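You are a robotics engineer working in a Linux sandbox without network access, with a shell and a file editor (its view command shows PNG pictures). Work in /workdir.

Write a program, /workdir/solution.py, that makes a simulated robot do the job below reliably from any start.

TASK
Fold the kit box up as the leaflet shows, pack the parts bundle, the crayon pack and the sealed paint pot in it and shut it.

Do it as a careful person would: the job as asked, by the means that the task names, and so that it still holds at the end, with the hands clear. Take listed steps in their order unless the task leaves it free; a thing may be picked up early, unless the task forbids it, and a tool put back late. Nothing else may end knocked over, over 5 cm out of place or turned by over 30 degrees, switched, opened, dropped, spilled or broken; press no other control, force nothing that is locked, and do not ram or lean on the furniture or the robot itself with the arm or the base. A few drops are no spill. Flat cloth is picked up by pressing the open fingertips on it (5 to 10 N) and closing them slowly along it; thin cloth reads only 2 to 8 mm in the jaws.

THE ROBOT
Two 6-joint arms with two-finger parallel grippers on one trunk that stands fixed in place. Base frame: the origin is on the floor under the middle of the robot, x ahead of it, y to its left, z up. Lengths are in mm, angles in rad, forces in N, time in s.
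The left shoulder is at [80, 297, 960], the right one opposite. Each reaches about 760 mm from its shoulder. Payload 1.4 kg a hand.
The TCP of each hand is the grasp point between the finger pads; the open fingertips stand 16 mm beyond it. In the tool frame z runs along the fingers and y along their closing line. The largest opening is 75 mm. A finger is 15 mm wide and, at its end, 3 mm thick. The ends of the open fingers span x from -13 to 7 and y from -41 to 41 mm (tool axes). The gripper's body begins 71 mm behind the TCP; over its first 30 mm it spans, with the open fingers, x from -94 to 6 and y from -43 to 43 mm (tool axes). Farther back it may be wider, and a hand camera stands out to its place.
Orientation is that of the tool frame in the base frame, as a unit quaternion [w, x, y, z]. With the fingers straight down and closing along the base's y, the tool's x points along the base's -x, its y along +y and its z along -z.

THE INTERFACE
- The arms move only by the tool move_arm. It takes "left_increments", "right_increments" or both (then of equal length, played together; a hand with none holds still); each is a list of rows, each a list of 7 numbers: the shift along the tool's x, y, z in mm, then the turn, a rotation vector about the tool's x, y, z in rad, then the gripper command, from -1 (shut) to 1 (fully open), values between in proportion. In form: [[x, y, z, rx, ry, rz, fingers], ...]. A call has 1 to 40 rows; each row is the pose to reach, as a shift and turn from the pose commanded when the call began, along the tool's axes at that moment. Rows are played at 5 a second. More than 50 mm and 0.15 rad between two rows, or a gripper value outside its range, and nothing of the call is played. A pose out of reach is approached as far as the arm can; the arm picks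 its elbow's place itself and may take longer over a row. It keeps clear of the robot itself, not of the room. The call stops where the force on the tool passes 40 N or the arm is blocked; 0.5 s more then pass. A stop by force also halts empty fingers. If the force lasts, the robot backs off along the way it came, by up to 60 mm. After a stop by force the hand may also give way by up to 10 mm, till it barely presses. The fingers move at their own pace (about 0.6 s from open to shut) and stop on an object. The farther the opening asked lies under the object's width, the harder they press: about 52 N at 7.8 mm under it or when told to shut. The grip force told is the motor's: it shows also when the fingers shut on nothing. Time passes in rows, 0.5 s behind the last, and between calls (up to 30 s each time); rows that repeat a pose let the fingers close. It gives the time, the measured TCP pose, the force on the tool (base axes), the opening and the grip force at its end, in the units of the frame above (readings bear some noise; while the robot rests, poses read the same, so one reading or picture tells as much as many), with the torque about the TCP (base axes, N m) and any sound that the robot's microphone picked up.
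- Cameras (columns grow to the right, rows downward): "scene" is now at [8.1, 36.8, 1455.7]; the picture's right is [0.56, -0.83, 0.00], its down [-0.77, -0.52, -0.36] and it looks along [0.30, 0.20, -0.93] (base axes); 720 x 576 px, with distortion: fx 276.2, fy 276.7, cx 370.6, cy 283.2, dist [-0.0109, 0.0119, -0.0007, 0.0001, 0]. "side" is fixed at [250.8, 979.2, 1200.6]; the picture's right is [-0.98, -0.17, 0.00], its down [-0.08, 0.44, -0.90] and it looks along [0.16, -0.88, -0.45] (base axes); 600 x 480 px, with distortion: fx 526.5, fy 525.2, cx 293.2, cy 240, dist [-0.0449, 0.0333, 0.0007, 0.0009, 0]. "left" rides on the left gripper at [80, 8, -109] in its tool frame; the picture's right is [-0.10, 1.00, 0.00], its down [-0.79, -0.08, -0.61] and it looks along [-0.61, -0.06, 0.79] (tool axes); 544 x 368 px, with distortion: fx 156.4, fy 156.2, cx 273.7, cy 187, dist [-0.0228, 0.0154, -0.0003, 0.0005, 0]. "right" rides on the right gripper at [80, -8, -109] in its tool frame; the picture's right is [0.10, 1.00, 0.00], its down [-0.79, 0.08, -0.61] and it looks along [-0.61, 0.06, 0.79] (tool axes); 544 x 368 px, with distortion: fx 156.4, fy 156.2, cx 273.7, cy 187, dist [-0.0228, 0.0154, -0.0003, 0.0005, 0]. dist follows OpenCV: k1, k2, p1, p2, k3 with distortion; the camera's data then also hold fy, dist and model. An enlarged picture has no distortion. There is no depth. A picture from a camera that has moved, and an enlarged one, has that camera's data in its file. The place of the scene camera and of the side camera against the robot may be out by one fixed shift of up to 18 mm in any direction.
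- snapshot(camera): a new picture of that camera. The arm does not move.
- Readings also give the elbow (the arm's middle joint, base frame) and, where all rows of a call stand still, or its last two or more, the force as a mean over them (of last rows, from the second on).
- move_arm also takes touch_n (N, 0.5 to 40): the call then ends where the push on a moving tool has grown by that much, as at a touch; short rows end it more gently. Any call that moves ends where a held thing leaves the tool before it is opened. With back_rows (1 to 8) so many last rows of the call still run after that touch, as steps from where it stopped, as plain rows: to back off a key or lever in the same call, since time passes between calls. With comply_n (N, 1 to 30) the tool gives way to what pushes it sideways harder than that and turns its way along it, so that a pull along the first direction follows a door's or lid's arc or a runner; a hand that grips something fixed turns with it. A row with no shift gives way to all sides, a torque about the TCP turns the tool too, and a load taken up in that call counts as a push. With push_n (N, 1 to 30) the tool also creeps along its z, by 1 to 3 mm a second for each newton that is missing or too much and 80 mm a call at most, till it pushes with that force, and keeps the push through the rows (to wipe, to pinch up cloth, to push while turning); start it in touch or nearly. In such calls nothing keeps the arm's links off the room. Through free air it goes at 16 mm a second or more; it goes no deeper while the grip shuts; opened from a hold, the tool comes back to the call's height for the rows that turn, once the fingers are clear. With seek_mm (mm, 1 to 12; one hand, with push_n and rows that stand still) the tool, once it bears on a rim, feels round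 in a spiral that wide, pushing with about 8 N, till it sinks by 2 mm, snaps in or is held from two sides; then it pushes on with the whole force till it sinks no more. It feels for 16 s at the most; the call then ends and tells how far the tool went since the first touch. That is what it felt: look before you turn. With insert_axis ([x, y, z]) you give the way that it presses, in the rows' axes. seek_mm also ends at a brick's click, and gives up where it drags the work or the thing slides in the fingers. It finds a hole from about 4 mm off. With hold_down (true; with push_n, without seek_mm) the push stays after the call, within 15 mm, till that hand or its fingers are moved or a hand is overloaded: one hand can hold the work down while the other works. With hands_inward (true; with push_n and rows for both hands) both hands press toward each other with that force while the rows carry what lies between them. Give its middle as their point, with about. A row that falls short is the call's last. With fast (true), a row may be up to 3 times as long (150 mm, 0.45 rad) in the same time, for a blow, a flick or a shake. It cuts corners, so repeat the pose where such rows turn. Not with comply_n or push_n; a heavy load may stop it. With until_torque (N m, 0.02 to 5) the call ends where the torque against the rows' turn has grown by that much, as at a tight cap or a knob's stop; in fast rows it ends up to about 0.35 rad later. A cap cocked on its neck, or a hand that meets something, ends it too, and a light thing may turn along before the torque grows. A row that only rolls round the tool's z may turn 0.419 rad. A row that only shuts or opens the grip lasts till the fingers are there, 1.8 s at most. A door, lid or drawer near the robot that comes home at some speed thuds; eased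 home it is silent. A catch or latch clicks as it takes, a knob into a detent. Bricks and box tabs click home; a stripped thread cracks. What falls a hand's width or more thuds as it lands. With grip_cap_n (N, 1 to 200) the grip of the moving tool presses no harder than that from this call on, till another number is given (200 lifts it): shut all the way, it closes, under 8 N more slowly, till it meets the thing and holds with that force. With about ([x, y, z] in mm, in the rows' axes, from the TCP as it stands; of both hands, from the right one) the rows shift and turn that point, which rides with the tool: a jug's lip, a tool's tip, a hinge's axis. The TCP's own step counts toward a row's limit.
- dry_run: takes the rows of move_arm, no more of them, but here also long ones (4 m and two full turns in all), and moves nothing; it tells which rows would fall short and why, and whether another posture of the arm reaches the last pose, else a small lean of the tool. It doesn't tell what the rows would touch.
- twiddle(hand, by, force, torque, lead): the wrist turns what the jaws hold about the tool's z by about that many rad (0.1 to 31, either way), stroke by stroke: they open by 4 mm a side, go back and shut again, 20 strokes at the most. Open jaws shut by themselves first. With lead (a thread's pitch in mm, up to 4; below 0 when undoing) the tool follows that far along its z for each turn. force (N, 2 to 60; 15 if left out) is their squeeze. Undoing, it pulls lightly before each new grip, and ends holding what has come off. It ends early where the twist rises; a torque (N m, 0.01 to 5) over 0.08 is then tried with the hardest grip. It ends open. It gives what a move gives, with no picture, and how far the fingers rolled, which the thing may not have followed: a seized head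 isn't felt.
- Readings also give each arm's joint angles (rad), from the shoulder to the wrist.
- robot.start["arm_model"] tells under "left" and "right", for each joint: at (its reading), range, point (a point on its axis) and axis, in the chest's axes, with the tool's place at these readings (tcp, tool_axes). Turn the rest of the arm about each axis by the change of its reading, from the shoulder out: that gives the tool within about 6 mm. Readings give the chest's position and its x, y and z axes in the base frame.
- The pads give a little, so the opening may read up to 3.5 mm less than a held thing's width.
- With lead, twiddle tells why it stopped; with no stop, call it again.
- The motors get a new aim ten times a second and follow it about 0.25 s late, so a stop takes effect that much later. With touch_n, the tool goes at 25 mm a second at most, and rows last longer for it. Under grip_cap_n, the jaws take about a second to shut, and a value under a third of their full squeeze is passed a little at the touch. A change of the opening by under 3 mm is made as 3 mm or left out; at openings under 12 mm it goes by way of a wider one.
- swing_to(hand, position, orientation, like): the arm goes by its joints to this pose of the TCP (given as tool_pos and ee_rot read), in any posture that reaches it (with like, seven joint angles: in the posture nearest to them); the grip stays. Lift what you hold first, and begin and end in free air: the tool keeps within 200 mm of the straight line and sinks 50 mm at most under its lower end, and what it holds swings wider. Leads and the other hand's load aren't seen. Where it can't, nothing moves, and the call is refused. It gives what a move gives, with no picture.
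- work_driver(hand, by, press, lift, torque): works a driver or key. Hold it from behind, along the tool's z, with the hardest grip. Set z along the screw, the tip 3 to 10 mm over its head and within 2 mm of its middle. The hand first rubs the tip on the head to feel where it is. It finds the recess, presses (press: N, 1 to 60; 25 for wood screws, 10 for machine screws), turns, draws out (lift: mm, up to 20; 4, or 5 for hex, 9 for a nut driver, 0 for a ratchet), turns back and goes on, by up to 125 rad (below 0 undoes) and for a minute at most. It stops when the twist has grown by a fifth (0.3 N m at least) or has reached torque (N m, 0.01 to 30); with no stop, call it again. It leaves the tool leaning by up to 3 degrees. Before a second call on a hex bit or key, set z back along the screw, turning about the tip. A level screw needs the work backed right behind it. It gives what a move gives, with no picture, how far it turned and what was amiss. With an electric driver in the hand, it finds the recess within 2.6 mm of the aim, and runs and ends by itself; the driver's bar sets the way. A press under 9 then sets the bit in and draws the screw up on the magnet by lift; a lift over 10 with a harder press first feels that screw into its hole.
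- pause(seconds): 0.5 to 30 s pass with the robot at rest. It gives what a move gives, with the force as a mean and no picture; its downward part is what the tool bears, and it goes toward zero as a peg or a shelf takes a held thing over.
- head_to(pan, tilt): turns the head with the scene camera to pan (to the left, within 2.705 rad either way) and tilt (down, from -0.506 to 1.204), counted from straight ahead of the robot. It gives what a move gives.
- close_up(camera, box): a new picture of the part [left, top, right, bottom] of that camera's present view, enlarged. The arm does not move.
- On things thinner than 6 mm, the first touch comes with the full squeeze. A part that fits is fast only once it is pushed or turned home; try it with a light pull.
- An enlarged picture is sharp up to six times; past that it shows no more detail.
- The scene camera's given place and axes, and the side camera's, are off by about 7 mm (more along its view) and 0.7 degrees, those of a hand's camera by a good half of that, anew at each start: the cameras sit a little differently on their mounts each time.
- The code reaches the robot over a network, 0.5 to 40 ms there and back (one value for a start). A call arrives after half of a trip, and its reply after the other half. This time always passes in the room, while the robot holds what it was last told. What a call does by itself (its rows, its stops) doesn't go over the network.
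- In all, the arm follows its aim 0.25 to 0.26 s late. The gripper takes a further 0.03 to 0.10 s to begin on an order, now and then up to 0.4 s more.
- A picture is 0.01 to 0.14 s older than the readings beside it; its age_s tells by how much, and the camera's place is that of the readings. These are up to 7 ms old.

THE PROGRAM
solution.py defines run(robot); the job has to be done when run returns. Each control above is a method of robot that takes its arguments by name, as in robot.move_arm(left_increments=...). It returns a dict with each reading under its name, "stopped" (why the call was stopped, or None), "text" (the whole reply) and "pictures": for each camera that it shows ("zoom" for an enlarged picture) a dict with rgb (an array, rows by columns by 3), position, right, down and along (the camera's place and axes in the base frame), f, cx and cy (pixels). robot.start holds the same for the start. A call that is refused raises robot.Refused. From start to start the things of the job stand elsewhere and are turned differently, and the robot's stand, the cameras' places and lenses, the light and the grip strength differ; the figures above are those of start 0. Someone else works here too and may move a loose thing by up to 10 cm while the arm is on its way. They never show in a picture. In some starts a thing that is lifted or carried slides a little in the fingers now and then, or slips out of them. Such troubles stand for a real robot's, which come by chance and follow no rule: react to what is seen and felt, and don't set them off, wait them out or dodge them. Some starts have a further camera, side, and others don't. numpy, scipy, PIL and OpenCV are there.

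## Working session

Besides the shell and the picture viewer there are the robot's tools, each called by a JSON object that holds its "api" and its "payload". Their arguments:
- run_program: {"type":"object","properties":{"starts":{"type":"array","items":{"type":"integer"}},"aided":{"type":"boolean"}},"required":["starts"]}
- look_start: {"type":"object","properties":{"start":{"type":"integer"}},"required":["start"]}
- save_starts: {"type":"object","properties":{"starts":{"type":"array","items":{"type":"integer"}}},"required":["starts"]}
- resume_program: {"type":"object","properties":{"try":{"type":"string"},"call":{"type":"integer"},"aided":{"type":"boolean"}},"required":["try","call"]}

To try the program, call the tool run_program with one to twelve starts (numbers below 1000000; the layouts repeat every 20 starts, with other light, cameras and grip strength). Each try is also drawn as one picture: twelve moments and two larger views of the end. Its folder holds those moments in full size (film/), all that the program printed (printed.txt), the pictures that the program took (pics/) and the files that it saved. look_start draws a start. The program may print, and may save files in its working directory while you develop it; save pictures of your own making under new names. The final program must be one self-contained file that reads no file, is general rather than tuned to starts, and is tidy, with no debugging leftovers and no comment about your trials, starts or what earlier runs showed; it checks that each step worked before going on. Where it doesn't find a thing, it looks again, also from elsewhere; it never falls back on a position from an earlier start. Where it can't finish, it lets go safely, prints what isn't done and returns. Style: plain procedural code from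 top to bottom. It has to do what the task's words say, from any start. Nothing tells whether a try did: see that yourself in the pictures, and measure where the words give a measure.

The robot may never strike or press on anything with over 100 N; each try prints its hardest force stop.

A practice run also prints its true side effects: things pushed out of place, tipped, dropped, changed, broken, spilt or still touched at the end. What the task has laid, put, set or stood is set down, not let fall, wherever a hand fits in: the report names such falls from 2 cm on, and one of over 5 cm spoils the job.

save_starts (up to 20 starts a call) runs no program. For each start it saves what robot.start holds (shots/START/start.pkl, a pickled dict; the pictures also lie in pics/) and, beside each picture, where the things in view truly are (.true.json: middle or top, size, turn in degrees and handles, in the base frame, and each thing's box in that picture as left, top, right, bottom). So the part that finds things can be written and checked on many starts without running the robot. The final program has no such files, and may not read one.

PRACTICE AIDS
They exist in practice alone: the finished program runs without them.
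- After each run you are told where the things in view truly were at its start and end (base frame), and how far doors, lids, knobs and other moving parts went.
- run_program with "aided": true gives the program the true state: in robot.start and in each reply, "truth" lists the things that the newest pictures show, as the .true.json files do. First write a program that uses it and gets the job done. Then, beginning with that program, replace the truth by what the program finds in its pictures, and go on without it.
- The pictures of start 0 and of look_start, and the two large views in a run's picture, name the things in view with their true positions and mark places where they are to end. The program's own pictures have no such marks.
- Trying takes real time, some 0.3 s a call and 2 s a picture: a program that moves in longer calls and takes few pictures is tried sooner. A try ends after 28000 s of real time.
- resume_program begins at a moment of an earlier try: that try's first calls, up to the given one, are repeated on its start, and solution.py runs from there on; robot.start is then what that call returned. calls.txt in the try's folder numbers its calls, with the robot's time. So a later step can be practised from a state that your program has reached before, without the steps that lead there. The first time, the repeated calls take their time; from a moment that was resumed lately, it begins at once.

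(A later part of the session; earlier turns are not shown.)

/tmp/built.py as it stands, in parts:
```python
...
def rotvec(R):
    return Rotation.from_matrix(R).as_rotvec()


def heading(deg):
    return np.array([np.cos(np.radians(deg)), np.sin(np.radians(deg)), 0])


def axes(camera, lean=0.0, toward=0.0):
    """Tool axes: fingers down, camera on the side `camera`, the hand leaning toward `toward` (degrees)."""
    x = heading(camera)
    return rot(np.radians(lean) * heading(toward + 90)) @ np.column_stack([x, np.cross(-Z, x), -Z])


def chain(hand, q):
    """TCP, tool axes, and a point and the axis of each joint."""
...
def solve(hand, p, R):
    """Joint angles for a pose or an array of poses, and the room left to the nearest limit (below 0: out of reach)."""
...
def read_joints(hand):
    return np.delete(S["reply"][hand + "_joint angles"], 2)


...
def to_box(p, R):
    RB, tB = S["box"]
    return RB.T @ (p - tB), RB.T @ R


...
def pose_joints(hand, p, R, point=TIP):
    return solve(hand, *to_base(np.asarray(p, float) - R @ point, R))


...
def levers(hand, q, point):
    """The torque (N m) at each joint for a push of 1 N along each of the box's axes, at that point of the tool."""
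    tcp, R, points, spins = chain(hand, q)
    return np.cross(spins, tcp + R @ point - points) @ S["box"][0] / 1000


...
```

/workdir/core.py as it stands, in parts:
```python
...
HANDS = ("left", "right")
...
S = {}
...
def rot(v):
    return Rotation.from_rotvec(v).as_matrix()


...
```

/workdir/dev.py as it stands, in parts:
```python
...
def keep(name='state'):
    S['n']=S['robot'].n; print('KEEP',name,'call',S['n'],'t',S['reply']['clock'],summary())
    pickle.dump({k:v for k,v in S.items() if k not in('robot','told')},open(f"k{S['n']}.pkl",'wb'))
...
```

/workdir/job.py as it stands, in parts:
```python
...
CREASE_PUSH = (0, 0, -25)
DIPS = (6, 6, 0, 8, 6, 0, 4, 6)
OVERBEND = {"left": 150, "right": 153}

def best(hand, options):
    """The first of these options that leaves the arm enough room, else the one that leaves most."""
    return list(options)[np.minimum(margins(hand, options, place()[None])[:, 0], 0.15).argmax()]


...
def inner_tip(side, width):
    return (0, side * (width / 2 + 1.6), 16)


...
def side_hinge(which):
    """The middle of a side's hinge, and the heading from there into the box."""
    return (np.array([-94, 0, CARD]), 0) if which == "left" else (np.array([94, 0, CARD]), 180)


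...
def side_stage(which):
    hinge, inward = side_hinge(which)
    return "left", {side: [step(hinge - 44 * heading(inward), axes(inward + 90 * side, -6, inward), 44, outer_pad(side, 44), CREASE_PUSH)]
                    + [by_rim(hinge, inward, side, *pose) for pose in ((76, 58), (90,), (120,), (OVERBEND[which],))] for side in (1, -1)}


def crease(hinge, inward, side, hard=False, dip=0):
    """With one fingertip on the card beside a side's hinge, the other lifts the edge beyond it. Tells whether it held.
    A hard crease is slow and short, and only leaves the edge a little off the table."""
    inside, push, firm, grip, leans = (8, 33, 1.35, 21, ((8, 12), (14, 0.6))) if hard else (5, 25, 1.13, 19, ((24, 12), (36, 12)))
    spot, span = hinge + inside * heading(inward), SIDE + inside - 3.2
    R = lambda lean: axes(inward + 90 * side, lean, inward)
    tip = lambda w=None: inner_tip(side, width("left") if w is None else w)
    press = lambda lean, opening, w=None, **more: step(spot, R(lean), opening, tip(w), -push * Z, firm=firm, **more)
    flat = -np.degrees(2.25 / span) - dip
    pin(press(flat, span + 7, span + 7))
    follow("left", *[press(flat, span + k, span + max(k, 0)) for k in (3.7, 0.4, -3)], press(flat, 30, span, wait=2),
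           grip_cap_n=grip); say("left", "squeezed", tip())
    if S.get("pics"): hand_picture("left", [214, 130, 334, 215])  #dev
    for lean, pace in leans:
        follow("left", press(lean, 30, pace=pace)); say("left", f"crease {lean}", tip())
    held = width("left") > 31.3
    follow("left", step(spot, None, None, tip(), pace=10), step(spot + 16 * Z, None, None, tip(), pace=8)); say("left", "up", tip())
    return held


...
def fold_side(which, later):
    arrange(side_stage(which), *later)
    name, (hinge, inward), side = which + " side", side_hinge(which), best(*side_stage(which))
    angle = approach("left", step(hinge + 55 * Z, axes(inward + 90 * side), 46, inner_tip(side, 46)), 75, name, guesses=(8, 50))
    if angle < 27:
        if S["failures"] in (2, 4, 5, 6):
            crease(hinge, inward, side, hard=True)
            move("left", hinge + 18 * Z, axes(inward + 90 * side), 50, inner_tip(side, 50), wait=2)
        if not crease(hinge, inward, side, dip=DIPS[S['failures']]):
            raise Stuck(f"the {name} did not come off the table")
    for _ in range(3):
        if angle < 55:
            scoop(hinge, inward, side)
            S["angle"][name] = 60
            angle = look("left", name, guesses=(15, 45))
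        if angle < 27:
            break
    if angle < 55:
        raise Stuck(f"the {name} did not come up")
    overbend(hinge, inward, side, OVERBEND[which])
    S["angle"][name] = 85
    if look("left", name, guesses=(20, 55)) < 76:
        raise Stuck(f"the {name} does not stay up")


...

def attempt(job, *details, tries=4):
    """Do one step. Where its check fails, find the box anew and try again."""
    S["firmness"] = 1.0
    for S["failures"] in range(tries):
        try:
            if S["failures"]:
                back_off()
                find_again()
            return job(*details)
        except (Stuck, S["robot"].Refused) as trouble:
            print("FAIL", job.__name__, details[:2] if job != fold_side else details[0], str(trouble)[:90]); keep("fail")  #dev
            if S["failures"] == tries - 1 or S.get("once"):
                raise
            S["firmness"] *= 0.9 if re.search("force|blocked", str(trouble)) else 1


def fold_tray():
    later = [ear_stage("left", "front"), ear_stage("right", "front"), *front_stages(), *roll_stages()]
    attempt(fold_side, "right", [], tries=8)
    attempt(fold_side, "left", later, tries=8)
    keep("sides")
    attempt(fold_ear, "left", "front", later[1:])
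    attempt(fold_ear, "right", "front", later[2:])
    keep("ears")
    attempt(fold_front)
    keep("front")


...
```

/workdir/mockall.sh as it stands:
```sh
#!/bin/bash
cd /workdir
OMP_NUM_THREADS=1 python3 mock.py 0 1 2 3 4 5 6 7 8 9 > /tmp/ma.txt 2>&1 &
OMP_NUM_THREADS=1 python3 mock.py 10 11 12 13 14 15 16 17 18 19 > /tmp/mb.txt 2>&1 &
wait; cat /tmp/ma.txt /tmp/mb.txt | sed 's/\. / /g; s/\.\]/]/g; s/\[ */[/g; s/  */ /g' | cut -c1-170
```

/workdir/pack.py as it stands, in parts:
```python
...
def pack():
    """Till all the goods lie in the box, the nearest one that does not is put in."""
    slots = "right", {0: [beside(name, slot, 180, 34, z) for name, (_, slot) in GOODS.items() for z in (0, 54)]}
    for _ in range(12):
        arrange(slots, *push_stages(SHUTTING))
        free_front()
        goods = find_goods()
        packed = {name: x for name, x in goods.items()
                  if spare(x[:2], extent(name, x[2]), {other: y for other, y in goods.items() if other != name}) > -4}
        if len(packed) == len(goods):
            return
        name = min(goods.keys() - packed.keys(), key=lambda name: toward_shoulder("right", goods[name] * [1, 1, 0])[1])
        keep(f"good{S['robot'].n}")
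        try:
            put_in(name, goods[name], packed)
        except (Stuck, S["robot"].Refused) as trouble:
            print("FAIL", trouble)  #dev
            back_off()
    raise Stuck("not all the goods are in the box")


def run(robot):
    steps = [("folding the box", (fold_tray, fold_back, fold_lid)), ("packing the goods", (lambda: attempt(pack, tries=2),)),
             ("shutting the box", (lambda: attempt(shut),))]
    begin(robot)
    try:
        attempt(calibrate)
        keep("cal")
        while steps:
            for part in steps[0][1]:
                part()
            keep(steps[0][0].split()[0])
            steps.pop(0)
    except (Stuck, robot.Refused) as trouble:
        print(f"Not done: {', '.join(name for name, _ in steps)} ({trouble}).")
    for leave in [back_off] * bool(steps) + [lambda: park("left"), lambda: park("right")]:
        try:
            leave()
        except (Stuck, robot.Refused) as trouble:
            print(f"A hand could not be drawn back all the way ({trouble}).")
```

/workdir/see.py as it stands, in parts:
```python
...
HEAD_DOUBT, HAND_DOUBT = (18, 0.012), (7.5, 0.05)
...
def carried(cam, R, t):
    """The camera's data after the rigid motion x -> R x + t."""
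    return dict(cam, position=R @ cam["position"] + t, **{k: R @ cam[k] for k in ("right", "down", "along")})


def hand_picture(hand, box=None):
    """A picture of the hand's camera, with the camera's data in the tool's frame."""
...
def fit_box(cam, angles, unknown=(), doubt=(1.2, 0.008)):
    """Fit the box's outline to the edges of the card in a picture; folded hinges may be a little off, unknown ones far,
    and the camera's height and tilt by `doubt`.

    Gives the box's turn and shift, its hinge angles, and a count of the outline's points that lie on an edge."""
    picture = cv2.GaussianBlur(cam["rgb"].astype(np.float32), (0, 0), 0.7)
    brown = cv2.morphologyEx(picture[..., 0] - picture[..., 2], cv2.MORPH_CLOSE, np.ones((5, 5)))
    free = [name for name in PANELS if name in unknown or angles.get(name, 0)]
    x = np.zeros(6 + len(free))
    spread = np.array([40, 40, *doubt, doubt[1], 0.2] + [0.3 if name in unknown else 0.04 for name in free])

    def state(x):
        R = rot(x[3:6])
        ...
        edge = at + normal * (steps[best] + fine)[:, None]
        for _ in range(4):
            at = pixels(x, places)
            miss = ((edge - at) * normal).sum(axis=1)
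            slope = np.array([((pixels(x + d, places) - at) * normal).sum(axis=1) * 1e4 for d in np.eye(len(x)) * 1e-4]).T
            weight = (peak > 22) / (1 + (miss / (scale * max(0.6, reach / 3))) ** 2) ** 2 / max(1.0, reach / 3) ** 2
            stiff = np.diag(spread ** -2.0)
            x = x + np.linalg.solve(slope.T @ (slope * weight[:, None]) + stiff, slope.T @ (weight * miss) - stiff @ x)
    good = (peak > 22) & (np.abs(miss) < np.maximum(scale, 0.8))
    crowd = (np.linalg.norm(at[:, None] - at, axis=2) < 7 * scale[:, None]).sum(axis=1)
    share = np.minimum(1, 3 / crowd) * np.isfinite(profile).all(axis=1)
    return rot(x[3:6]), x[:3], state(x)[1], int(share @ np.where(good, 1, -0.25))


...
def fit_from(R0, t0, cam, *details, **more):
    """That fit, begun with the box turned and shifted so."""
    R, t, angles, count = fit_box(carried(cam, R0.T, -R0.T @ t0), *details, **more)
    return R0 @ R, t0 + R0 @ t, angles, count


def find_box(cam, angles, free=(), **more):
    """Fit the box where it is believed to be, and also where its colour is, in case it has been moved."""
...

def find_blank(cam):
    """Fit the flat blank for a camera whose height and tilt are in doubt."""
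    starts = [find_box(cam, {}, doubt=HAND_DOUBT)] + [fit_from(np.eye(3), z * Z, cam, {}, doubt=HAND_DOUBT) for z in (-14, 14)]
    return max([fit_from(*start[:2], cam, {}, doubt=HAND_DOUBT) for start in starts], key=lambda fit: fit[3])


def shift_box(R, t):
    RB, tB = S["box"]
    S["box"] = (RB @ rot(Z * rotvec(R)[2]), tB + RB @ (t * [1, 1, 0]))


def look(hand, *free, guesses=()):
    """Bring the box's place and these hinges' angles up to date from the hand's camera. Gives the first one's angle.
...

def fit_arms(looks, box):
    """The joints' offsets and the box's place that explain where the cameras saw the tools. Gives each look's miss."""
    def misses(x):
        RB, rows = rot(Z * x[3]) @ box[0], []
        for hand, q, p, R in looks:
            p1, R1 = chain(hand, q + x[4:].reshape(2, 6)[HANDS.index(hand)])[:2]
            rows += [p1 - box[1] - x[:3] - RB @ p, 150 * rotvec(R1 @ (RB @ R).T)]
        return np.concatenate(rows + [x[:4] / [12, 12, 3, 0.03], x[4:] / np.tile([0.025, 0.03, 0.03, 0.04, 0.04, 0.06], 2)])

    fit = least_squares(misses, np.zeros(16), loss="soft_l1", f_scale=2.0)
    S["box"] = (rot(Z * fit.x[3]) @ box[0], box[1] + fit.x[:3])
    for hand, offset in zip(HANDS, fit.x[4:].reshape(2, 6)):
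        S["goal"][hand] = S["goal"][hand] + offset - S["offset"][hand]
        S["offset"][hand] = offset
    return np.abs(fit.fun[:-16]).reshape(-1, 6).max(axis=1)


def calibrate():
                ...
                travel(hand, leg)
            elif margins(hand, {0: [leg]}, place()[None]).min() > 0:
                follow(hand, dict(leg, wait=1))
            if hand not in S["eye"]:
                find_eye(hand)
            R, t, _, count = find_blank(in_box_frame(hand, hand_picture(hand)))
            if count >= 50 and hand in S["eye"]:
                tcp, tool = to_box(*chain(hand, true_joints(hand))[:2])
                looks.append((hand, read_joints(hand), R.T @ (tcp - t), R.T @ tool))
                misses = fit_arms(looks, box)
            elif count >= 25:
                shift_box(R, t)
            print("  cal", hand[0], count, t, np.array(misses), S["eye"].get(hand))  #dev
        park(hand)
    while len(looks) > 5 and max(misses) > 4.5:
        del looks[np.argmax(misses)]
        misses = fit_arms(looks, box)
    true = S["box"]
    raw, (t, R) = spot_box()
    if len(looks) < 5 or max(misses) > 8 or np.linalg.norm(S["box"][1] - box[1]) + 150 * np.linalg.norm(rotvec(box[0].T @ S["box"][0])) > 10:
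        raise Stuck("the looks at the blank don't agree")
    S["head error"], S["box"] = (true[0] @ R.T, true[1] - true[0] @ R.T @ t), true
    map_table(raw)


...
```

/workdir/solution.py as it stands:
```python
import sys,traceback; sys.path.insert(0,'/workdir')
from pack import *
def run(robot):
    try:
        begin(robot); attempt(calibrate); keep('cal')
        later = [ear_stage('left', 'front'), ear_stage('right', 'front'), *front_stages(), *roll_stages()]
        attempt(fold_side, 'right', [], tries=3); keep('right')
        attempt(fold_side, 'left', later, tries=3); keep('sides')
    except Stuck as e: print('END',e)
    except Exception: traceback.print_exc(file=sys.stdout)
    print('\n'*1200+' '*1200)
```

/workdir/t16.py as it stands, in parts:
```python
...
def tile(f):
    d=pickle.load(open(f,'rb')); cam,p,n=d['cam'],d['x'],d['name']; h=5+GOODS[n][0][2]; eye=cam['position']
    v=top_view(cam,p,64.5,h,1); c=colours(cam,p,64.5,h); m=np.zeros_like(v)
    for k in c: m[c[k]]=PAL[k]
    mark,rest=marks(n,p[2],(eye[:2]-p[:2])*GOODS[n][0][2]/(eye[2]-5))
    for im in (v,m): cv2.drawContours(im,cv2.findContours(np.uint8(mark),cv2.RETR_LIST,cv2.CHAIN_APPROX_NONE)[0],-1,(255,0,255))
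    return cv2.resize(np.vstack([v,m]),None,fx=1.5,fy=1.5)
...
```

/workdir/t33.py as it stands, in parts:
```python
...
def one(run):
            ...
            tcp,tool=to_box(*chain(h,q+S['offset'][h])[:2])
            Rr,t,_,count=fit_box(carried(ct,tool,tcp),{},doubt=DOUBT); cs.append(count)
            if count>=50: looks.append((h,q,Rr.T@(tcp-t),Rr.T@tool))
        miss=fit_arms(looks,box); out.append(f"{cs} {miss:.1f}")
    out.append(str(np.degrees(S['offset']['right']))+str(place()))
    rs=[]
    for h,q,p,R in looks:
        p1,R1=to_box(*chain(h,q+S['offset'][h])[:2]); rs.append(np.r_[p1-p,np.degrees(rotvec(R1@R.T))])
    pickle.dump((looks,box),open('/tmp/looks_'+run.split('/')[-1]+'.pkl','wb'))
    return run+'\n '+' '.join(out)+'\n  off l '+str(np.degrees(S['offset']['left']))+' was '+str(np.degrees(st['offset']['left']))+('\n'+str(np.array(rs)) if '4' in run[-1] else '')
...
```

```bash
cd /workdir; for d in runs/178_start*; do echo "== $d"; awk '/^pin l/{p=$0; sub(/lean.*/,"",p)} /^squeezed/{s=$0; match(s,/w[0-9.]+/); sw=substr(s,RSTART,RLENGTH)} /^crease (24|8) /{match($0,/ w[0-9.]+( [RL]S=[0-9]+)?/); printf "%s%s>%s%s", substr(p,7), sw, $2, substr($0,RSTART,RLENGTH)} /^crease (36|14) /{match($0,/ w[0-9.]+( [RL]S=[0-9]+)?/); printf " >%s", substr($0,RSTART,RLENGTH)} /^up l/{match($0,/[RL]S=[0-9]+/); printf " up %s;", RSTART?substr($0,RSTART,RLENGTH):""} /^scooped/{match($0,/ w[0-9.]+( [RL]S=[0-9]+)?/); printf " sc%s", substr($0,RSTART,RLENGTH)} /^FAIL/{print " F" (/limit/?"orce":"")} /^bent/{print " OK"}' $d/printed.txt; done
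```

```text
== runs/178_start104
[92.3 -0.1  4. ] w30.4>24 w28.9 > w28.1 up ; F
[92.7  2.5  3. ] w31.5>24 w29.3 > w28.5 up ; F
[84.   2.8 -1.8] w42.6>8 w42.2 RS=13 > w41.4 RS=19 up RS=4;[90.9 -0.9  0.2] w36.9>24 w33.8 RS=30 > w33.4 RS=42 up RS=17; sc w2.3 RS=84 OK
[-92.6   2.2   5.5] w31.5>24 w30.0 > w29.6 up ; F
[-91.8   0.7   5.3] w31.5>24 w30.0 > w29.3 up ; F
[-88.2   1.6  -0.1] w41.4>8 w41.0 LS=12 > w40.7 LS=19 up LS=4;[-91.8  -3.7   2. ] w39.1>24 w36.5 LS=31 > w33.4 LS=42 up LS=17; sc w2.3 LS=83 OK
== runs/178_start111
[92.  -2.2  4.2] w31.2>24 w30.6 > w30.1 up ; F
[91.6 -1.6  4.7] w29.7>24 w29.0 > w28.6 up ; F
[87.1  0.1 -0.8] w42.0>8 w41.6 RS=12 > w40.9 RS=19 up RS=4;[88.5 -1.5  0.8] w38.9>24 w33.9 RS=30 > w32.6 RS=42 up RS=17; sc w0.0 RS=23 F
== runs/178_start116
[90.5 -0.7  2.4] w31.5>24 w30.1 > w29.4 up ; F
[90.7 -1.   3.2] w31.5>24 w29.7 > w29.4 up ; F
 Force
== runs/178_start117
[92.2 -0.6  1.6] w31.4>24 w30.1 > w29.8 up ; F
[91.4  0.8  1.9] w29.2>24 w30.0 > w29.8 up ; F
[84.5  1.5 -2.6] w44.2>8 w43.4 RS=12 > w42.2 RS=18 up RS=3;[89.8 -1.  -1.1] w41.8>24 w33.7 RS=30 > w32.5 RS=41 up RS=16; sc w2.0 RS=83 OK
[-92.8   1.3   3.6] w30.5>24 w28.7 > w28.3 up ; F
[-91.7   1.9   3.7] w31.6>24 w30.0 > w29.8 up ; F
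 Force
== runs/178_start123
[90.9  0.7  4.7] w30.4>24 w29.4 > w29.0 up ; F
[91.5 -0.3  5.4] w30.0>24 w28.6 > w28.2 up ; F
[86.9  3.1  0.3] w42.6>8 w42.1 RS=13 > w41.5 RS=20 up RS=5;[90.7 -0.4  1.3] w39.4>24 w32.6 RS=29 > w29.2 RS=5 up RS=7; F
== runs/178_start124
[92.2 -0.   2.6] w30.0>24 w28.2 > w27.9 up ; F
[90.2  1.8  3.4] w28.8>24 w30.0 > w29.4 up ; F
 Force
== runs/178_start127
[91.8 -0.7  1. ] w29.1>24 w30.1 > w29.8 up ; F
[92.1 -2.2  1.7] w29.4>24 w30.1 > w29.8 up ; F
 Force
== runs/178_start129
[91.3  1.6  5.9] w31.5>24 w30.0 > w29.5 up ; F
[91.3  2.2  6.2] w28.7>24 w29.8 > w29.4 up ; F
[85.6  2.1  1.5] w44.1>8 w43.5 RS=12 > w42.8 RS=19 up RS=4;[88.7  0.8  2. ] w39.1>24 w33.9 RS=29 > w33.5 RS=41 up RS=16; sc w0.0 RS=21 F
== runs/178_start130
[91.5 -2.   4.7] w31.2>24 w30.6 F
[91.5 -1.7  5.2] w30.9>24 w30.4 > w30.4 up ; F
[86.8 -1.7 -0.4] w41.5>8 w41.0 RS=14 > w40.1 RS=19 up RS=4;[89.4 -1.1  0.6] w36.9>24 w33.7 RS=30 > w33.4 RS=42 up RS=17; sc w2.0 RS=85 OK
[-91.9   1.4   5.8] w31.4>24 w30.5 > w30.1 up ; F
[-92.3   1.2   5.4] w29.0>24 w30.0 > w29.6 up ; F
[-89.    2.4   0.8] w42.8>8 w42.4 LS=12 > w41.7 LS=19 up LS=4;[-91.   -0.8   2. ] w41.2>24 w37.1 LS=30 > w32.6 LS=41 up LS=16; sc w0.0 LS=18 F
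== runs/178_start134
[92.5 -1.1  5.5] w29.2>24 w28.6 > w28.1 up ; F
[93.7 -1.5  5.1] w29.9>24 w29.1 > w28.7 up ; F
[87.7 -0.4 -0.3] w42.7>8 w42.2 RS=13 > w41.7 RS=19 up RS=4;[91.6 -2.7  0.8] w39.3>24 w32.8 RS=28 > w32.6 RS=40 up RS=16; sc w2.0 RS=82 OK
[-92.   -0.8   4.2] w31.8>24 w28.1 > w27.7 up ; F
[-92.1  -0.2   4.1] w29.2>24 w30.1 > w29.8 up ; F
 Force
== runs/178_start135
 F
 F
[83.3  1.2 -1.7] w41.8>8 w41.4 RS=12 > w40.7 RS=18 up RS=3;[89.2 -0.2  2.2] w38.9>24 w32.8 RS=28 > w32.0 RS=39 up RS=15; sc w2.2 RS=81 OK
[-91.3   1.2   5.3] w29.5>24 w28.4 > w28.1 up ; F
[-91.7   1.8   5.3] w31.3>24 w29.9 > w29.5 up ; F
[-86.6   3.8   1.1] w43.2>8 w42.8 LS=13 > w42.1 LS=20 up LS=5;[-90.6  -0.9   2.7] w40.3>24 w33.1 LS=29 > w32.8 LS=42 up LS=16; sc w2.2 LS=84 OK
== runs/178_start24
[91.5  0.8  3.5] w41.6>24 w28.7 RS=2 > w28.3 up ; F
[90.4  1.6  6. ] w31.8>24 w29.7 > w29.4 up RS=2; F
[87.4  1.2  0.1] w45.1>8 w28.7 RS=4 > w30.4 up ;[89.7  0.9  2.6] w42.0>24 w29.4 > w28.7 up ; F
```

```bash
cd /workdir; grep -B3 -h "limit at 40" runs/178_start1{16,24,27}/printed.txt | grep -v "^FAIL\|^END\|KEEP" | cut -c1-130 | head -12; grep -h -A1 "^  cal l" runs/178_start{24,124,104}/printed.txt | grep -B1 "KEEP" | cut -c1-110; grep -h -m1 "  look" runs/178_start*/printed.txt | cut -c1-90; grep -m3 -A1 "FAIL" runs/178_start135/printed.txt | cut -c1-120; grep -m3 "look" runs/178_start135/printed.txt; cat > t35.py <<'EOF'
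from pack import *
S['offset']={h:np.zeros(6) for h in HANDS}
tp=np.load('truepose.npy')
for k in (4,5,7,10,13,16):
    t=tp[k]; yaw=t[2] if abs(t[2])>3.2 else np.degrees(t[2])
    S['box']=(rot(np.radians(yaw)*Z),np.array([t[0],t[1],740.])); s=''
    for which in ('right','left'):
        hinge,inward=side_hinge(which); side=best(*side_stage(which))
        for lean in (-3,24):
          for pull in (0,5,9):
            pt=np.array(inner_tip(side,40)); q=pose_joints('left',hinge,axes(inward+90*side,lean,inward),pt)[0]
            load=levers('left',q,pt)@(-25*Z+pull*heading(inward)); (tcp,R),bent=chain('left',q)[:2],chain('left',q+load/STIFF)
            s+=' %.2f'%max(np.linalg.norm(bent[0]-tcp)/108,np.linalg.norm(rotvec(R.T@bent[1]))/0.345)
          s+=' |'
        s+='|'
    print(k,s)
EOF
python3 t35.py
```

```text
  again [-1.9 -0.5  0.3] 100 -0.3554288212274029
  look79 l [51, 48, 33] [1. 1.] 0.2 err [-2. 11.] RS=-2/0
pin l [86.1 -1.3 -2.2] lean [3. 0.] F [ 1. -3. 27.] w49.0 
   ! stopped in row 1 (left hand): the force on the tool passed its limit at 40  []
--
  again [-3.3 -0.  -0.6] 169 -0.6318134038894561
  look81 l [85, 82, 71] [ 1. -1.] 0.2 err [-8. -6.] RS=1/0
pin l [87.7  1.7 -1.6] lean [ 2. -0.] F [-1.  0. 30.] w48.9 
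   ! stopped in row 1 (left hand): the force on the tool passed its limit at 40  []
--
  again [-6.4 -0.1  0.4] 165 -0.6187860145370492
  look82 l [80, 78, 71] [0. 1.] 0.0 err [-5.  7.] RS=-0/0
  cal l 84 [ 2.4 -4.2 -2.7] [2.  1.4 2.5 2.9 2.6 5.9 2.7] [ 71.6   4.4 -97.6]
KEEP cal call 35 t 69.8  box 431,137 54
--
  cal l 70 [-1.2 -3.4  0.7] [2.2 1.9 1.3 0.9 2.  1.9 1.7] [  81.     7.4 -112.2]
KEEP cal call 35 t 67.5  box 431,137 54
--
  cal l 73 [-0.7 -1.6 -0.4] [2.3 1.3 3.9 0.6 0.7 1.  0.7] [  79.6    8.1 -102.5]
KEEP cal call 35 t 69.5  box 431,137 54
  look39 l [86, 83, 70] [ 1. -1.] -0.2 err [-5. -1.] RS=0/0
  look39 l [96, 92, 83] [1. 1.] -0.0 err [-4.  7.] RS=0/0
  look40 l [56, 56, 39] [1. 2.] 0.3 err [-1. 12.] RS=-2/0
  look40 l [90, 87, 76] [ 1. -1.] -0.1 err [-5.  5.] RS=-1/0
  look44 l [85, 82, 74] [ 1. -1.] -0.2 err [ 8. -8.] RS=-1/0
  look39 l [85, 83, 76] [2. 0.] 0.2 err [-7. -5.] RS=0/0
  look40 l [92, 88, 82] [-0.  1.] -0.1 err [-5.  7.] RS=-1/0
  look40 l [93, 91, 86] [ 2. -2.] 0.2 err [  3. -12.] RS=1/0
  look40 l [91, 88, 80] [1. 0.] -0.1 err [-1.  1.] RS=1/0
  look40 l [95, 91, 83] [ 0. -0.] -0.1 err [-0.  7.] RS=2/0
  look40 l [91, 88, 81] [2. 0.] 0.2 err [12. -4.] RS=0/0
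  look39 l [24, 14, 5] [6. 1.] 0.0 err [-3.  1.] RS=-1/0
FAIL fold_side right the left hand can't reach its work
KEEP fail call 40 t 86.0  box 390,110 18
--
FAIL fold_side right the left hand can't reach its work
KEEP fail call 52 t 109.1  box 390,110 18
--
FAIL fold_side left the left side did not come off the table
KEEP fail call 123 t 241.7 RS=87 RFE=-20 RBE=-20 box 396,157 53
  look40 l [91, 88, 81] [2. 0.] 0.2 err [12. -4.] RS=0/0
  look52 l [92, 89, 80] [2. 0.] 0.2 err [11. -4.] RS=1/0
  look64 l [90, 87, 77] [2. 0.] 0.1 err [11. -4.] RS=1/0
4  0.68 0.77 0.89 | 0.83 0.99 1.14 || 0.57 0.59 0.66 | 0.65 0.77 0.89 ||
5  0.44 0.60 0.79 | 0.71 1.03 1.29 || 0.26 0.21 0.27 | 0.40 0.70 0.94 ||
7  0.72 0.84 0.97 | 0.92 1.12 1.28 || 0.53 0.50 0.54 | 0.59 0.71 0.84 ||
10  0.70 0.90 1.10 | 1.13 1.48 1.82 || 0.77 0.44 0.43 | 0.45 0.78 1.12 ||
13  0.35 0.42 0.54 | 0.48 0.71 0.91 || 0.34 0.41 0.53 | 0.47 0.70 0.90 ||
16  0.52 0.66 0.82 | 0.75 0.99 1.22 || 0.35 0.32 0.37 | 0.43 0.64 0.87 ||
```

```bash
cd /workdir; python3 - <<'EOF'
s=open('see.py').read()
s=s.replace("""    good = (peak > 22) & (np.abs(miss)""","""    S["sureness"] = slope.T @ (slope * weight[:, None]) + stiff
    good = (peak > 22) & (np.abs(miss)""")
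open('see.py','w').write(s)
EOF
cat > t36.py <<'EOF'
import json,sys,glob,time,re as _re,os
from dev import *
import see
from PIL import Image
from multiprocessing import Pool
def load(f):
    j=json.load(open(f[:-3]+'json')); c={k:np.array(v) if isinstance(v,list) else v for k,v in j.items()}
    c['rgb']=np.array(Image.open(f).convert('RGB')); return c
def one(run):
    k=run+'/cal.pkl' if glob.glob(run+'/cal.pkl') else sorted(glob.glob(run+'/k[0-9]*.pkl'),key=lambda f:int(_re.findall(r'k(\d+)',f.split('/')[-1])[0]))[0]
    st=pickle.load(open(k,'rb')); eye=st['eye']; box=st['box']
    fs=[f for f in sorted(glob.glob(run+'/pics/*.png')) if ('left' in f or 'right' in f) and '000_' not in f][:8]
    S.update(offset=st['offset'],box=box); looks=[]
    for f in fs:
        h='left' if 'left' in f else 'right'; c=load(f)
        M=MOUNT[h]; R=np.column_stack([c['right'],c['down'],c['along']])@M[1].T; p=c['position']-R@M[0]
        off=S['offset'][h]; S['offset'][h]=np.zeros(6); q=solve(h,p,R)[0]; S['offset'][h]=off
        ct=dict(carried(c,R.T,-R.T@p),position=eye[h])
        tcp,tool=to_box(*chain(h,q+off)[:2]); cam=carried(ct,tool,tcp)
        Rr,t,_,count=find_blank(cam); Rr,t,_,count=fit_from(Rr,t,cam,{},doubt=HAND_DOUBT)
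        looks.append((h,q,Rr.T@(tcp-t),Rr.T@tool,S['sureness'],count))
    pickle.dump((looks,box,st['offset']),open('/tmp/looks_'+run.split('/')[-1]+'.pkl','wb'))
st=pickle.load(open('shots/0/start.pkl','rb')); MOUNT={}
S['offset']={h:np.zeros(6) for h in HANDS}
for h in HANDS:
    p,R=chain(h,np.delete(st[h+'_joint angles'],2))[:2]; c=st['pictures'][h]
    MOUNT[h]=(R.T@(c['position']-p),R.T@np.column_stack([c['right'],c['down'],c['along']]))
Pool(2).map(one,['runs/'+r for r in '175_start124 178_start124 150_start104 178_start104 178_start24 175_start123 178_start123 178_start127 178_start116 178_start135'.split()])
EOF
OMP_NUM_THREADS=1 OPENBLAS_NUM_THREADS=1 python3 t36.py; cat > t37.py <<'EOF'
from dev import *
import sys
def fit(looks,box,k):
    Ws=[]
    for h,q,p,R,info,count in looks:
        J=np.block([[np.eye(3),np.cross(np.eye(3),p).T],[np.zeros((3,3)),150*np.eye(3)]])
        Ws.append(np.linalg.inv(np.linalg.cholesky(np.eye(6)+k*k*J@np.linalg.inv(info)@J.T)))
    def res(x,look):
        h,q,p,R=look[:4]; RB=rot(Z*x[3])@box[0]; p1,R1=chain(h,q+x[4:].reshape(2,6)[HANDS.index(h)])[:2]
        return np.r_[RB.T@(p1-box[1]-x[:3])-p,150*rotvec(RB.T@R1@R.T)]
    f=least_squares(lambda x:np.concatenate([W@res(x,l) for W,l in zip(Ws,looks)]+[x[:4]/[12,12,3,.03],x[4:]/np.tile([0.025,0.03,0.03,0.04,0.04,0.06],2)]),np.zeros(16),loss='soft_l1',f_scale=2.)
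    return f,res
for r in '175_start124 178_start124 150_start104 178_start104 178_start24 175_start123 178_start123 178_start127 178_start116 178_start135'.split():
    looks,box,off=pickle.load(open('/tmp/looks_'+r+'.pkl','rb')); print(r,[l[5] for l in looks],'sd tilt',np.array([np.degrees(np.sqrt(np.linalg.eigvalsh(np.linalg.inv(l[4])[3:,3:]).max())) for l in looks]).round(2).tolist())
    for k in (0,4,10):
        f,res=fit([l for l in looks[:7] if l[5]>=50],box,k); e=res(f.x,looks[7]); e[3:]/=2.618
        print('   ',k,np.abs(f.fun[:-16]).reshape(-1,6).max(axis=1),np.degrees(f.x[4:10]),'test',e)
EOF
python3 t37.py
```

```text
175_start124 [95, 109, 134, 57, 59, 70, 68, 81] sd tilt [0.22, 0.14, 0.11, 1.02, 1.02, 0.29, 0.61, 0.36]
    0 [0.9 2.2 1.5 3.7 3.6 7.1 2.9] [ 0.5 -0.4  0.9 -0.8  0.3 -3.7] test [ 6.7  4.3  0.5 -0.1  1.8  0.1]
    4 [0.6 1.  0.7 0.8 0.8 0.5 0.6] [ 2.1 -0.2  0.4 -0.8  2.2 -1.6] test [ 0.4  1.   0.9  0.4  0.  -0.1]
    10 [0.4 0.6 0.5 0.3 0.3 0.5 0.5] [ 1.8 -0.1  0.3 -0.5  1.9 -2. ] test [ 0.9  0.1  0.7  0.5  0.4 -0.3]
178_start124 [97, 111, 115, 63, 64, 77, 70, 86] sd tilt [0.18, 0.17, 0.12, 0.58, 0.58, 0.29, 0.45, 0.32]
    0 [1.5 0.9 2.  1.4 1.5 1.9 1.4] [ 2.7 -0.1  0.4 -1.4  2.8 -0.4] test [ 0.1  0.7  0.7  0.  -0.9  0.2]
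    4 [1.3 0.4 1.4 0.5 0.5 0.3 0.6] [ 2.1 -0.3  0.4 -1.   2.2 -1.1] test [ 1.6  1.7  1.3 -0.  -0.2  0.2]
    10 [0.9 0.3 0.8 0.3 0.3 0.4 0.4] [ 1.8 -0.2  0.2 -0.7  1.8 -1.4] test [2.2 1.1 1.3 0.1 0.2 0.1]
150_start104 [81, 109, 136, 60, 57, 79, 70, 85] sd tilt [0.28, 0.18, 0.14, 0.84, 0.87, 0.29, 0.51, 0.34]
    0 [2.5 1.7 3.7 0.9 1.7 0.9 1.2] [ 2.  -0.1  0.8 -1.2  2.1 -1. ] test [-0.5 -1.9 -0.2  0.  -0.1 -0.2]
    4 [1.2 0.7 1.2 0.2 0.2 0.3 0.4] [ 1.8  0.1  0.3 -0.8  2.  -1.6] test [-0.4 -0.6 -0.2  0.   0.1 -0.3]
    10 [0.7 0.5 0.7 0.1 0.1 0.4 0.4] [ 1.4  0.1  0.3 -0.5  1.7 -1.8] test [ 0.1 -1.4 -0.1  0.1  0.4 -0.4]
178_start104 [77, 106, 137, 71, 67, 78, 73, 85] sd tilt [0.97, 0.17, 0.13, 0.68, 0.7, 0.29, 0.46, 0.34]
    0 [2.5 1.2 4.3 0.6 0.7 1.3 0.8] [ 1.8 -0.1  0.9 -1.2  1.9 -1.3] test [ 0.3 -1.7  0.1 -0.   0.1 -0.1]
    4 [1.7 0.7 1.1 0.2 0.2 0.4 0.5] [ 1.8  0.1  0.4 -0.9  2.  -1.6] test [-0.4 -0.7 -0.1 -0.   0.  -0.3]
    10 [0.7 0.4 0.6 0.2 0.2 0.4 0.5] [ 1.4  0.1  0.2 -0.6  1.7 -1.9] test [ 0.1 -1.1 -0.1  0.   0.3 -0.4]
178_start24 [91, 106, 137, 71, 73, 82, 81, 78] sd tilt [0.22, 0.19, 0.14, 0.71, 0.71, 0.3, 0.84, 0.34]
    0 [2.2 1.7 2.5 4.1 4.2 6.  2.1] [ 0.5 -1.9  3.7 -2.   0.2 -2.5] test [ 6.6 -0.6  0.2 -0.2  1.8 -0. ]
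    4 [1.4 1.  1.5 1.1 1.1 0.8 1. ] [ 2.2 -0.4  0.5 -0.6  1.7 -1.7] test [ 0.9  0.5 -0.   0.2  0.2 -0.2]
    10 [0.8 0.7 0.9 0.4 0.4 0.7 0.6] [ 1.9 -0.3  0.2 -0.2  1.4 -1.7] test [ 1.7 -1.2 -0.3  0.3  0.6 -0.4]
175_start123 [83, 93, 77, 75, 100, 63, 77, 88] sd tilt [1.0, 0.24, 0.17, 0.62, 0.41, 0.34, 0.43, 0.36]
    0 [2.9 1.3 1.1 1.2 1.9 2.  2. ] [-1.1 -0.7  1.1 -2.8  0.5  2. ] test [-0.3 -0.8 -1.7 -0.3 -0.5 -0.3]
    4 [0.9 0.8 0.8 0.5 1.2 0.9 0.7] [-1.4 -0.9  0.3 -2.1  0.2  1.2] test [ 0.6  2.1 -0.9 -0.5 -0.4 -0.3]
    10 [0.7 0.7 0.7 0.3 0.7 0.7 0.5] [-1.2 -0.6 -0.  -2.   0.1  1.2] test [ 1.1  1.3 -1.2 -0.5 -0.2 -0.5]
178_start123 [80, 96, 75, 75, 100, 70, 78, 85] sd tilt [0.94, 0.22, 0.18, 0.55, 0.42, 0.33, 0.43, 0.38]
    0 [3.5 1.3 1.1 1.4 2.4 1.9 1.9] [-1.2 -0.8  1.3 -3.   0.4  2. ] test [-0.4 -0.9 -1.7 -0.2 -0.5 -0.3]
    4 [1.  0.7 0.6 0.5 1.2 1.2 0.8] [-1.4 -0.9  0.4 -2.2  0.3  1.3] test [ 0.3  2.  -0.8 -0.4 -0.4 -0.3]
    10 [0.8 0.7 0.6 0.3 0.8 0.7 0.6] [-1.2 -0.6  0.1 -2.   0.1  1.3] test [ 0.8  1.1 -1.2 -0.4 -0.3 -0.5]
178_start127 [135, 155, 114, 87, 136, 92, 95, 92] sd tilt [0.14, 0.12, 0.25, 0.42, 0.16, 0.26, 0.39, 0.31]
    0 [0.8 0.9 0.9 1.  1.5 0.8 0.6] [-0.8  0.1  0.5  1.9  0.2 -2.9] test [-0.1  0.6 -0.4  0.  -0.2 -0.1]
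    4 [0.6 0.6 0.5 0.6 0.9 0.8 0.5] [-0.8  0.1  0.6  1.8  0.1 -2.8] test [ 0.3  0.7 -0.6 -0.1 -0.1  0. ]
    10 [0.4 0.5 0.3 0.4 0.6 0.6 0.3] [-0.6  0.1  0.6  1.8  0.3 -2.5] test [ 0.2  0.5 -0.6 -0.  -0.3  0.1]
178_start116 [91, 104, 57, 68, 116, 65, 71, 58] sd tilt [0.2, 0.16, 0.39, 0.6, 0.17, 0.34, 0.56, 0.61]
    0 [0.8 1.3 1.6 0.8 1.1 0.7 1.2] [-1.4 -0.3  1.4  1.6  0.6 -2.2] test [ 0.9  1.2 -1.   0.2 -0.3  0.2]
    4 [0.5 0.7 0.6 0.4 0.8 0.7 0.5] [-1.4 -0.1  0.9  1.9  0.5 -2. ] test [ 1.4  1.5 -1.   0.1 -0.2  0.3]
    10 [0.4 0.7 0.3 0.3 0.5 0.5 0.3] [-0.9  0.   0.7  1.9  0.7 -1.7] test [ 1.1  1.4 -1.   0.2 -0.4  0.4]
178_start135 [119, 151, 84, 94, 163, 85, 102, 91] sd tilt [0.18, 0.13, 0.3, 0.32, 0.14, 0.47, 0.26, 0.33]
    0 [0.9 1.3 1.4 0.8 1.5 0.6 0.5] [ 1.5 -0.3  0.4 -3.2  2.  -2.1] test [ 1.6  0.9  0.9  0.2 -0.3  0.2]
    4 [0.6 1.  0.9 0.6 1.1 0.5 0.6] [ 1.2 -0.3  0.4 -3.   1.8 -2.1] test [ 2.1  1.7  0.8  0.1 -0.1  0.2]
    10 [0.4 0.6 0.5 0.5 0.7 0.4 0.5] [ 1.1 -0.3  0.2 -2.8  1.7 -2. ] test [2.6 2.1 0.8 0.  0.1 0.3]
```

```bash
cd /workdir; python3 - <<'EOF'
s=open('see.py').read()
a=s.index("def find_blank(cam):"); b=s.index("def shift_box(")
s=s[:a]+'''def find_blank(cam):
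    """Fit the flat blank for a camera whose height and tilt are in doubt."""
    again = lambda R, t, *_: fit_from(R, t, cam, {}, doubt=HAND_DOUBT)
    starts = [find_box(cam, {}, doubt=HAND_DOUBT), again(np.eye(3), -14 * Z), again(np.eye(3), 14 * Z)]
    return again(*max([again(*start) for start in starts], key=lambda fit: fit[3]))


'''+s[b:]
a=s.index("def fit_arms("); b=s.index("    fit = least_squares(misses")
s=s[:a]+'''def weights(p):
    """How much the last fit counts in each direction, for the place and turn of a tool at p."""
    lever = np.block([[np.eye(3), np.cross(np.eye(3), p).T], [np.zeros((3, 3)), 150 * np.eye(3)]])
    return np.linalg.inv(np.linalg.cholesky(np.eye(6) + 10 * lever @ np.linalg.inv(S["sureness"]) @ lever.T))


def fit_arms(looks, box):
    """The joints' offsets and the box's place that explain where the cameras saw the tools. Gives each look's miss."""
    def misses(x):
        RB, rows = rot(Z * x[3]) @ box[0], []
        for hand, q, p, R, weight in looks:
            p1, R1 = chain(hand, q + x[4:].reshape(2, 6)[HANDS.index(hand)])[:2]
            rows.append(weight @ [*(RB.T @ (p1 - box[1] - x[:3]) - p), *(150 * rotvec(RB.T @ R1 @ R.T))])
        return np.concatenate(rows + [x[:4] / [12, 12, 3, 0.03], x[4:] / np.tile([0.025, 0.03, 0.03, 0.04, 0.04, 0.06], 2)])

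'''+s[b:]
s=s.replace("looks.append((hand, read_joints(hand), R.T @ (tcp - t), R.T @ tool))","looks.append((hand, read_joints(hand), R.T @ (tcp - t), R.T @ tool, weights(R.T @ (tcp - t))))")
s=s.replace("while len(looks) > 5 and max(misses) > 4.5:","while len(looks) > 5 and max(misses) > 3:")
s=s.replace("if len(looks) < 5 or max(misses) > 8 or","if len(looks) < 5 or max(misses) > 5 or")
s=s.replace('''    Gives the box's turn and shift, its hinge angles, and a count of the outline's points that lie on an edge."""''','''    Gives the box's turn and shift, its hinge angles, and a count of the outline's points that lie on an edge, and notes how
    sure it is of each."""''')
open('see.py','w').write(s)
s=open('job.py').read()
s=s.replace('DIPS = (6, 6, 0, 8, 6, 0, 4, 6)\n',"# For each try at a side: whether a hard crease comes first, and by how many degrees the outer fingertip dips.\nCREASES = ((False, 0), (False, 0), (True, 0), (False, 0), (True, 0), (True, 2), (True, 4), (True, -1))\n")
s=s.replace('''        if S["failures"] in (2, 4, 5, 6):
            crease(hinge, inward, side, hard=True)
''','''        hard, dip = CREASES[S["failures"]]
        if hard:
            crease(hinge, inward, side, dip, hard)
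''')
s=s.replace("if not crease(hinge, inward, side, dip=DIPS[S['failures']]):","if not crease(hinge, inward, side, dip):")
s=s.replace("def crease(hinge, inward, side, hard=False, dip=0):","def crease(hinge, inward, side, dip, hard=False):")
s=s.replace("(8, 33, 1.35, 21, ((8, 12), (14, 0.6)))","(8, 31, 1.3, 20, ((8, 12), (14, 0.6)))")
s=s.replace('''    if S.get("pics"): hand_picture("left", [214, 130, 334, 215])  #dev\n''','')
s=s.replace('attempt(fold_side, "right", [], tries=8)','attempt(fold_side, "right", [], tries=len(CREASES))').replace('attempt(fold_side, "left", later, tries=8)','attempt(fold_side, "left", later, tries=len(CREASES))')
open('job.py','w').write(s)
EOF
cat > t38.py <<'EOF'
from dev import *
for r in '175_start124 178_start24 175_start123 178_start116'.split():
    looks,box,off=pickle.load(open('/tmp/looks_'+r+'.pkl','rb')); L=[]
    S.update(offset={h:np.zeros(6) for h in HANDS},goal={h:np.zeros(6) for h in HANDS})
    for h,q,p,R,info,c in looks[:7]:
        S['sureness']=info; L.append((h,q,p,R,weights(p)))
    print(r,fit_arms(L,box),np.degrees(S['offset']['left']))
EOF
python3 t38.py; ./mockall.sh >/dev/null; grep -c " ok " /tmp/m[ab].txt; grep -E "STUCK|Error|!|FAIL" /tmp/m[ab].txt | head; cat build.py
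```

```text
175_start124 [0.6 1.2 0.8 1.  1.  0.6 0.7] [ 2.1 -0.2  0.4 -0.8  2.2 -1.6]
178_start24 [1.5 1.1 1.6 1.3 1.4 0.8 1.2] [ 2.2 -0.5  0.6 -0.7  1.7 -1.7]
175_start123 [0.9 0.8 0.8 0.6 1.4 1.1 0.7] [-1.4 -0.9  0.4 -2.2  0.3  1.2]
178_start116 [0.5 0.7 0.7 0.5 0.9 0.8 0.5] [-1.5 -0.1  0.9  1.9  0.5 -2. ]
/tmp/ma.txt:10
/tmp/mb.txt:10
"build the self-contained solution.py (or another file name) from core/see/job/pack"
import re,sys,ast,builtins
head=open('head.txt').read()
out=[]
for f in ('core','see','job','pack'):
    L=[]
    for l in open(f+'.py').read().split('\n'):
        if re.match(r'from (core|see|dev|job) import',l): continue
        if l.endswith('#dev'):
            m=re.match(r'(\s*\S.*?); (print|told_good)\(',l)
            if m and not l.strip().startswith(('print','told','if')): L.append(m.group(1))
            continue
        l=re.sub(r'; (say|tell)\(.*$','',l)
        if re.match(r'\s*(pic|keep)\(',l): continue
        l=l.replace(' or S.get("once")','').replace('begin(robot)','wake(robot)')
        L.append(l)
    out.append('\n'.join(L).strip('\n'))
src=head+'\n\n\n'.join(out)+'\n'
src=re.sub(r'except ([^\n]*) as trouble:\n((?:(?!trouble)[^\n]*\n){1,2}?)(?=\s{0,4}\S)',lambda m:m.group(0),src)
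tree=ast.parse(src)
names={n.id for n in ast.walk(tree) if isinstance(n,ast.Name) and isinstance(n.ctx,ast.Load)}
bound={n.id for n in ast.walk(tree) if isinstance(n,ast.Name) and not isinstance(n.ctx,ast.Load)}|{n.name for n in ast.walk(tree) if isinstance(n,(ast.FunctionDef,ast.ClassDef,ast.ExceptHandler))}|{n.arg for n in ast.walk(tree) if isinstance(n,ast.arg)}|{(a.asname or a.name) for n in ast.walk(tree) if isinstance(n,(ast.Import,ast.ImportFrom)) for a in n.names}
print('undefined',names-bound-set(dir(builtins)),'unused',bound-names-{None,'_','run'},'lines',src.count('\n'),'longest',max(map(len,src.split('\n'))))
open(sys.argv[1] if len(sys.argv)>1 else 'solution.py','w').write(src)
```

```bash
cd /workdir; python3 - <<'EOF'
s=open('job.py').read()
s=s.replace('''            print("FAIL", job.__name__, details[:2] if job != fold_side else details[0], str(trouble)[:90]); keep("fail")  #dev
            if S["failures"] == tries - 1 or S.get("once"):
                raise
''','''            keep("fail")
            if S["failures"] == tries - 1 or S.get("once"):
                raise
            setback(job, trouble)
''')
s=s.replace('''def attempt(job, *details, tries=4):''','''def setback(job, trouble):
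    print(f"{S['reply']['clock']:.0f} s, {job.__name__.replace('_', ' ')}: {str(trouble).split(';')[0]}. Trying again.")


def attempt(job, *details, tries=4):''')
open('job.py','w').write(s)
s=open('pack.py').read()
s=s.replace('''            print("FAIL", trouble)  #dev
''','''            setback(put_in, trouble)
''')
s=s.replace("""        except (Stuck, S["robot"].Refused) as trouble:
            setback(put_in""","""        except (Stuck, S["robot"].Refused) as trouble:
            setback(put_in""")
s=s.replace("attempt(pack, tries=2)","attempt(pack, tries=3)")
open('pack.py','w').write(s)
EOF
for f in core see job pack; do cp $f.py ${f}_v9.py; done; python3 build.py; cat head.txt; grep -n "print\|#dev\|say(\|tell(\|pic(\|keep(\|told\|S.get\|open(" solution.py | cut -c1-170; sed -n '/^def attempt/,/^def fold_back/p;/^def run/,$p' solution.py; python3 -c "import runpy; runpy.run_path('solution.py')"; cp solution.py sol_v9.py
```

```text
undefined set() unused set() lines 1681 longest 141
"""Fold the kit box, pack the three goods in it and shut it.

Card springs back, so each hinge is bent past the angle at which it is to stay. Places are given in the box's own
frame, which the cameras bring up to date before each step. Lengths are in mm, forces in N.
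"""
1421:    print(f"{S['reply']['clock']:.0f} s, {job.__name__.replace('_', ' ')}: {str(trouble).split(';')[0]}. Trying again.")
1676:        print(f"Not done: {', '.join(name for name, _ in steps)} ({trouble}).")
1681:            print(f"A hand could not be drawn back all the way ({trouble}).")
def attempt(job, *details, tries=4):
    """Do one step. Where its check fails, find the box anew and try again."""
    S["firmness"] = 1.0
    for S["failures"] in range(tries):
        try:
            if S["failures"]:
                back_off()
                find_again()
            return job(*details)
        except (Stuck, S["robot"].Refused) as trouble:
            if S["failures"] == tries - 1:
                raise
            setback(job, trouble)
            S["firmness"] *= 0.9 if re.search("force|blocked", str(trouble)) else 1


def fold_tray():
    later = [ear_stage("left", "front"), ear_stage("right", "front"), *front_stages(), *roll_stages()]
    attempt(fold_side, "right", [], tries=len(CREASES))
    attempt(fold_side, "left", later, tries=len(CREASES))
    attempt(fold_ear, "left", "front", later[1:])
    attempt(fold_ear, "right", "front", later[2:])
    attempt(fold_front)


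def fold_back():
def run(robot):
    steps = [("folding the box", (fold_tray, fold_back, fold_lid)), ("packing the goods", (lambda: attempt(pack, tries=3),)),
             ("shutting the box", (lambda: attempt(shut),))]
    wake(robot)
    try:
        attempt(calibrate)
        while steps:
            for part in steps[0][1]:
                part()
            steps.pop(0)
    except (Stuck, robot.Refused) as trouble:
        print(f"Not done: {', '.join(name for name, _ in steps)} ({trouble}).")
    for leave in [back_off] * bool(steps) + [lambda: park("left"), lambda: park("right")]:
        try:
            leave()
        except (Stuck, robot.Refused) as trouble:
            print(f"A hand could not be drawn back all the way ({trouble}).")
```

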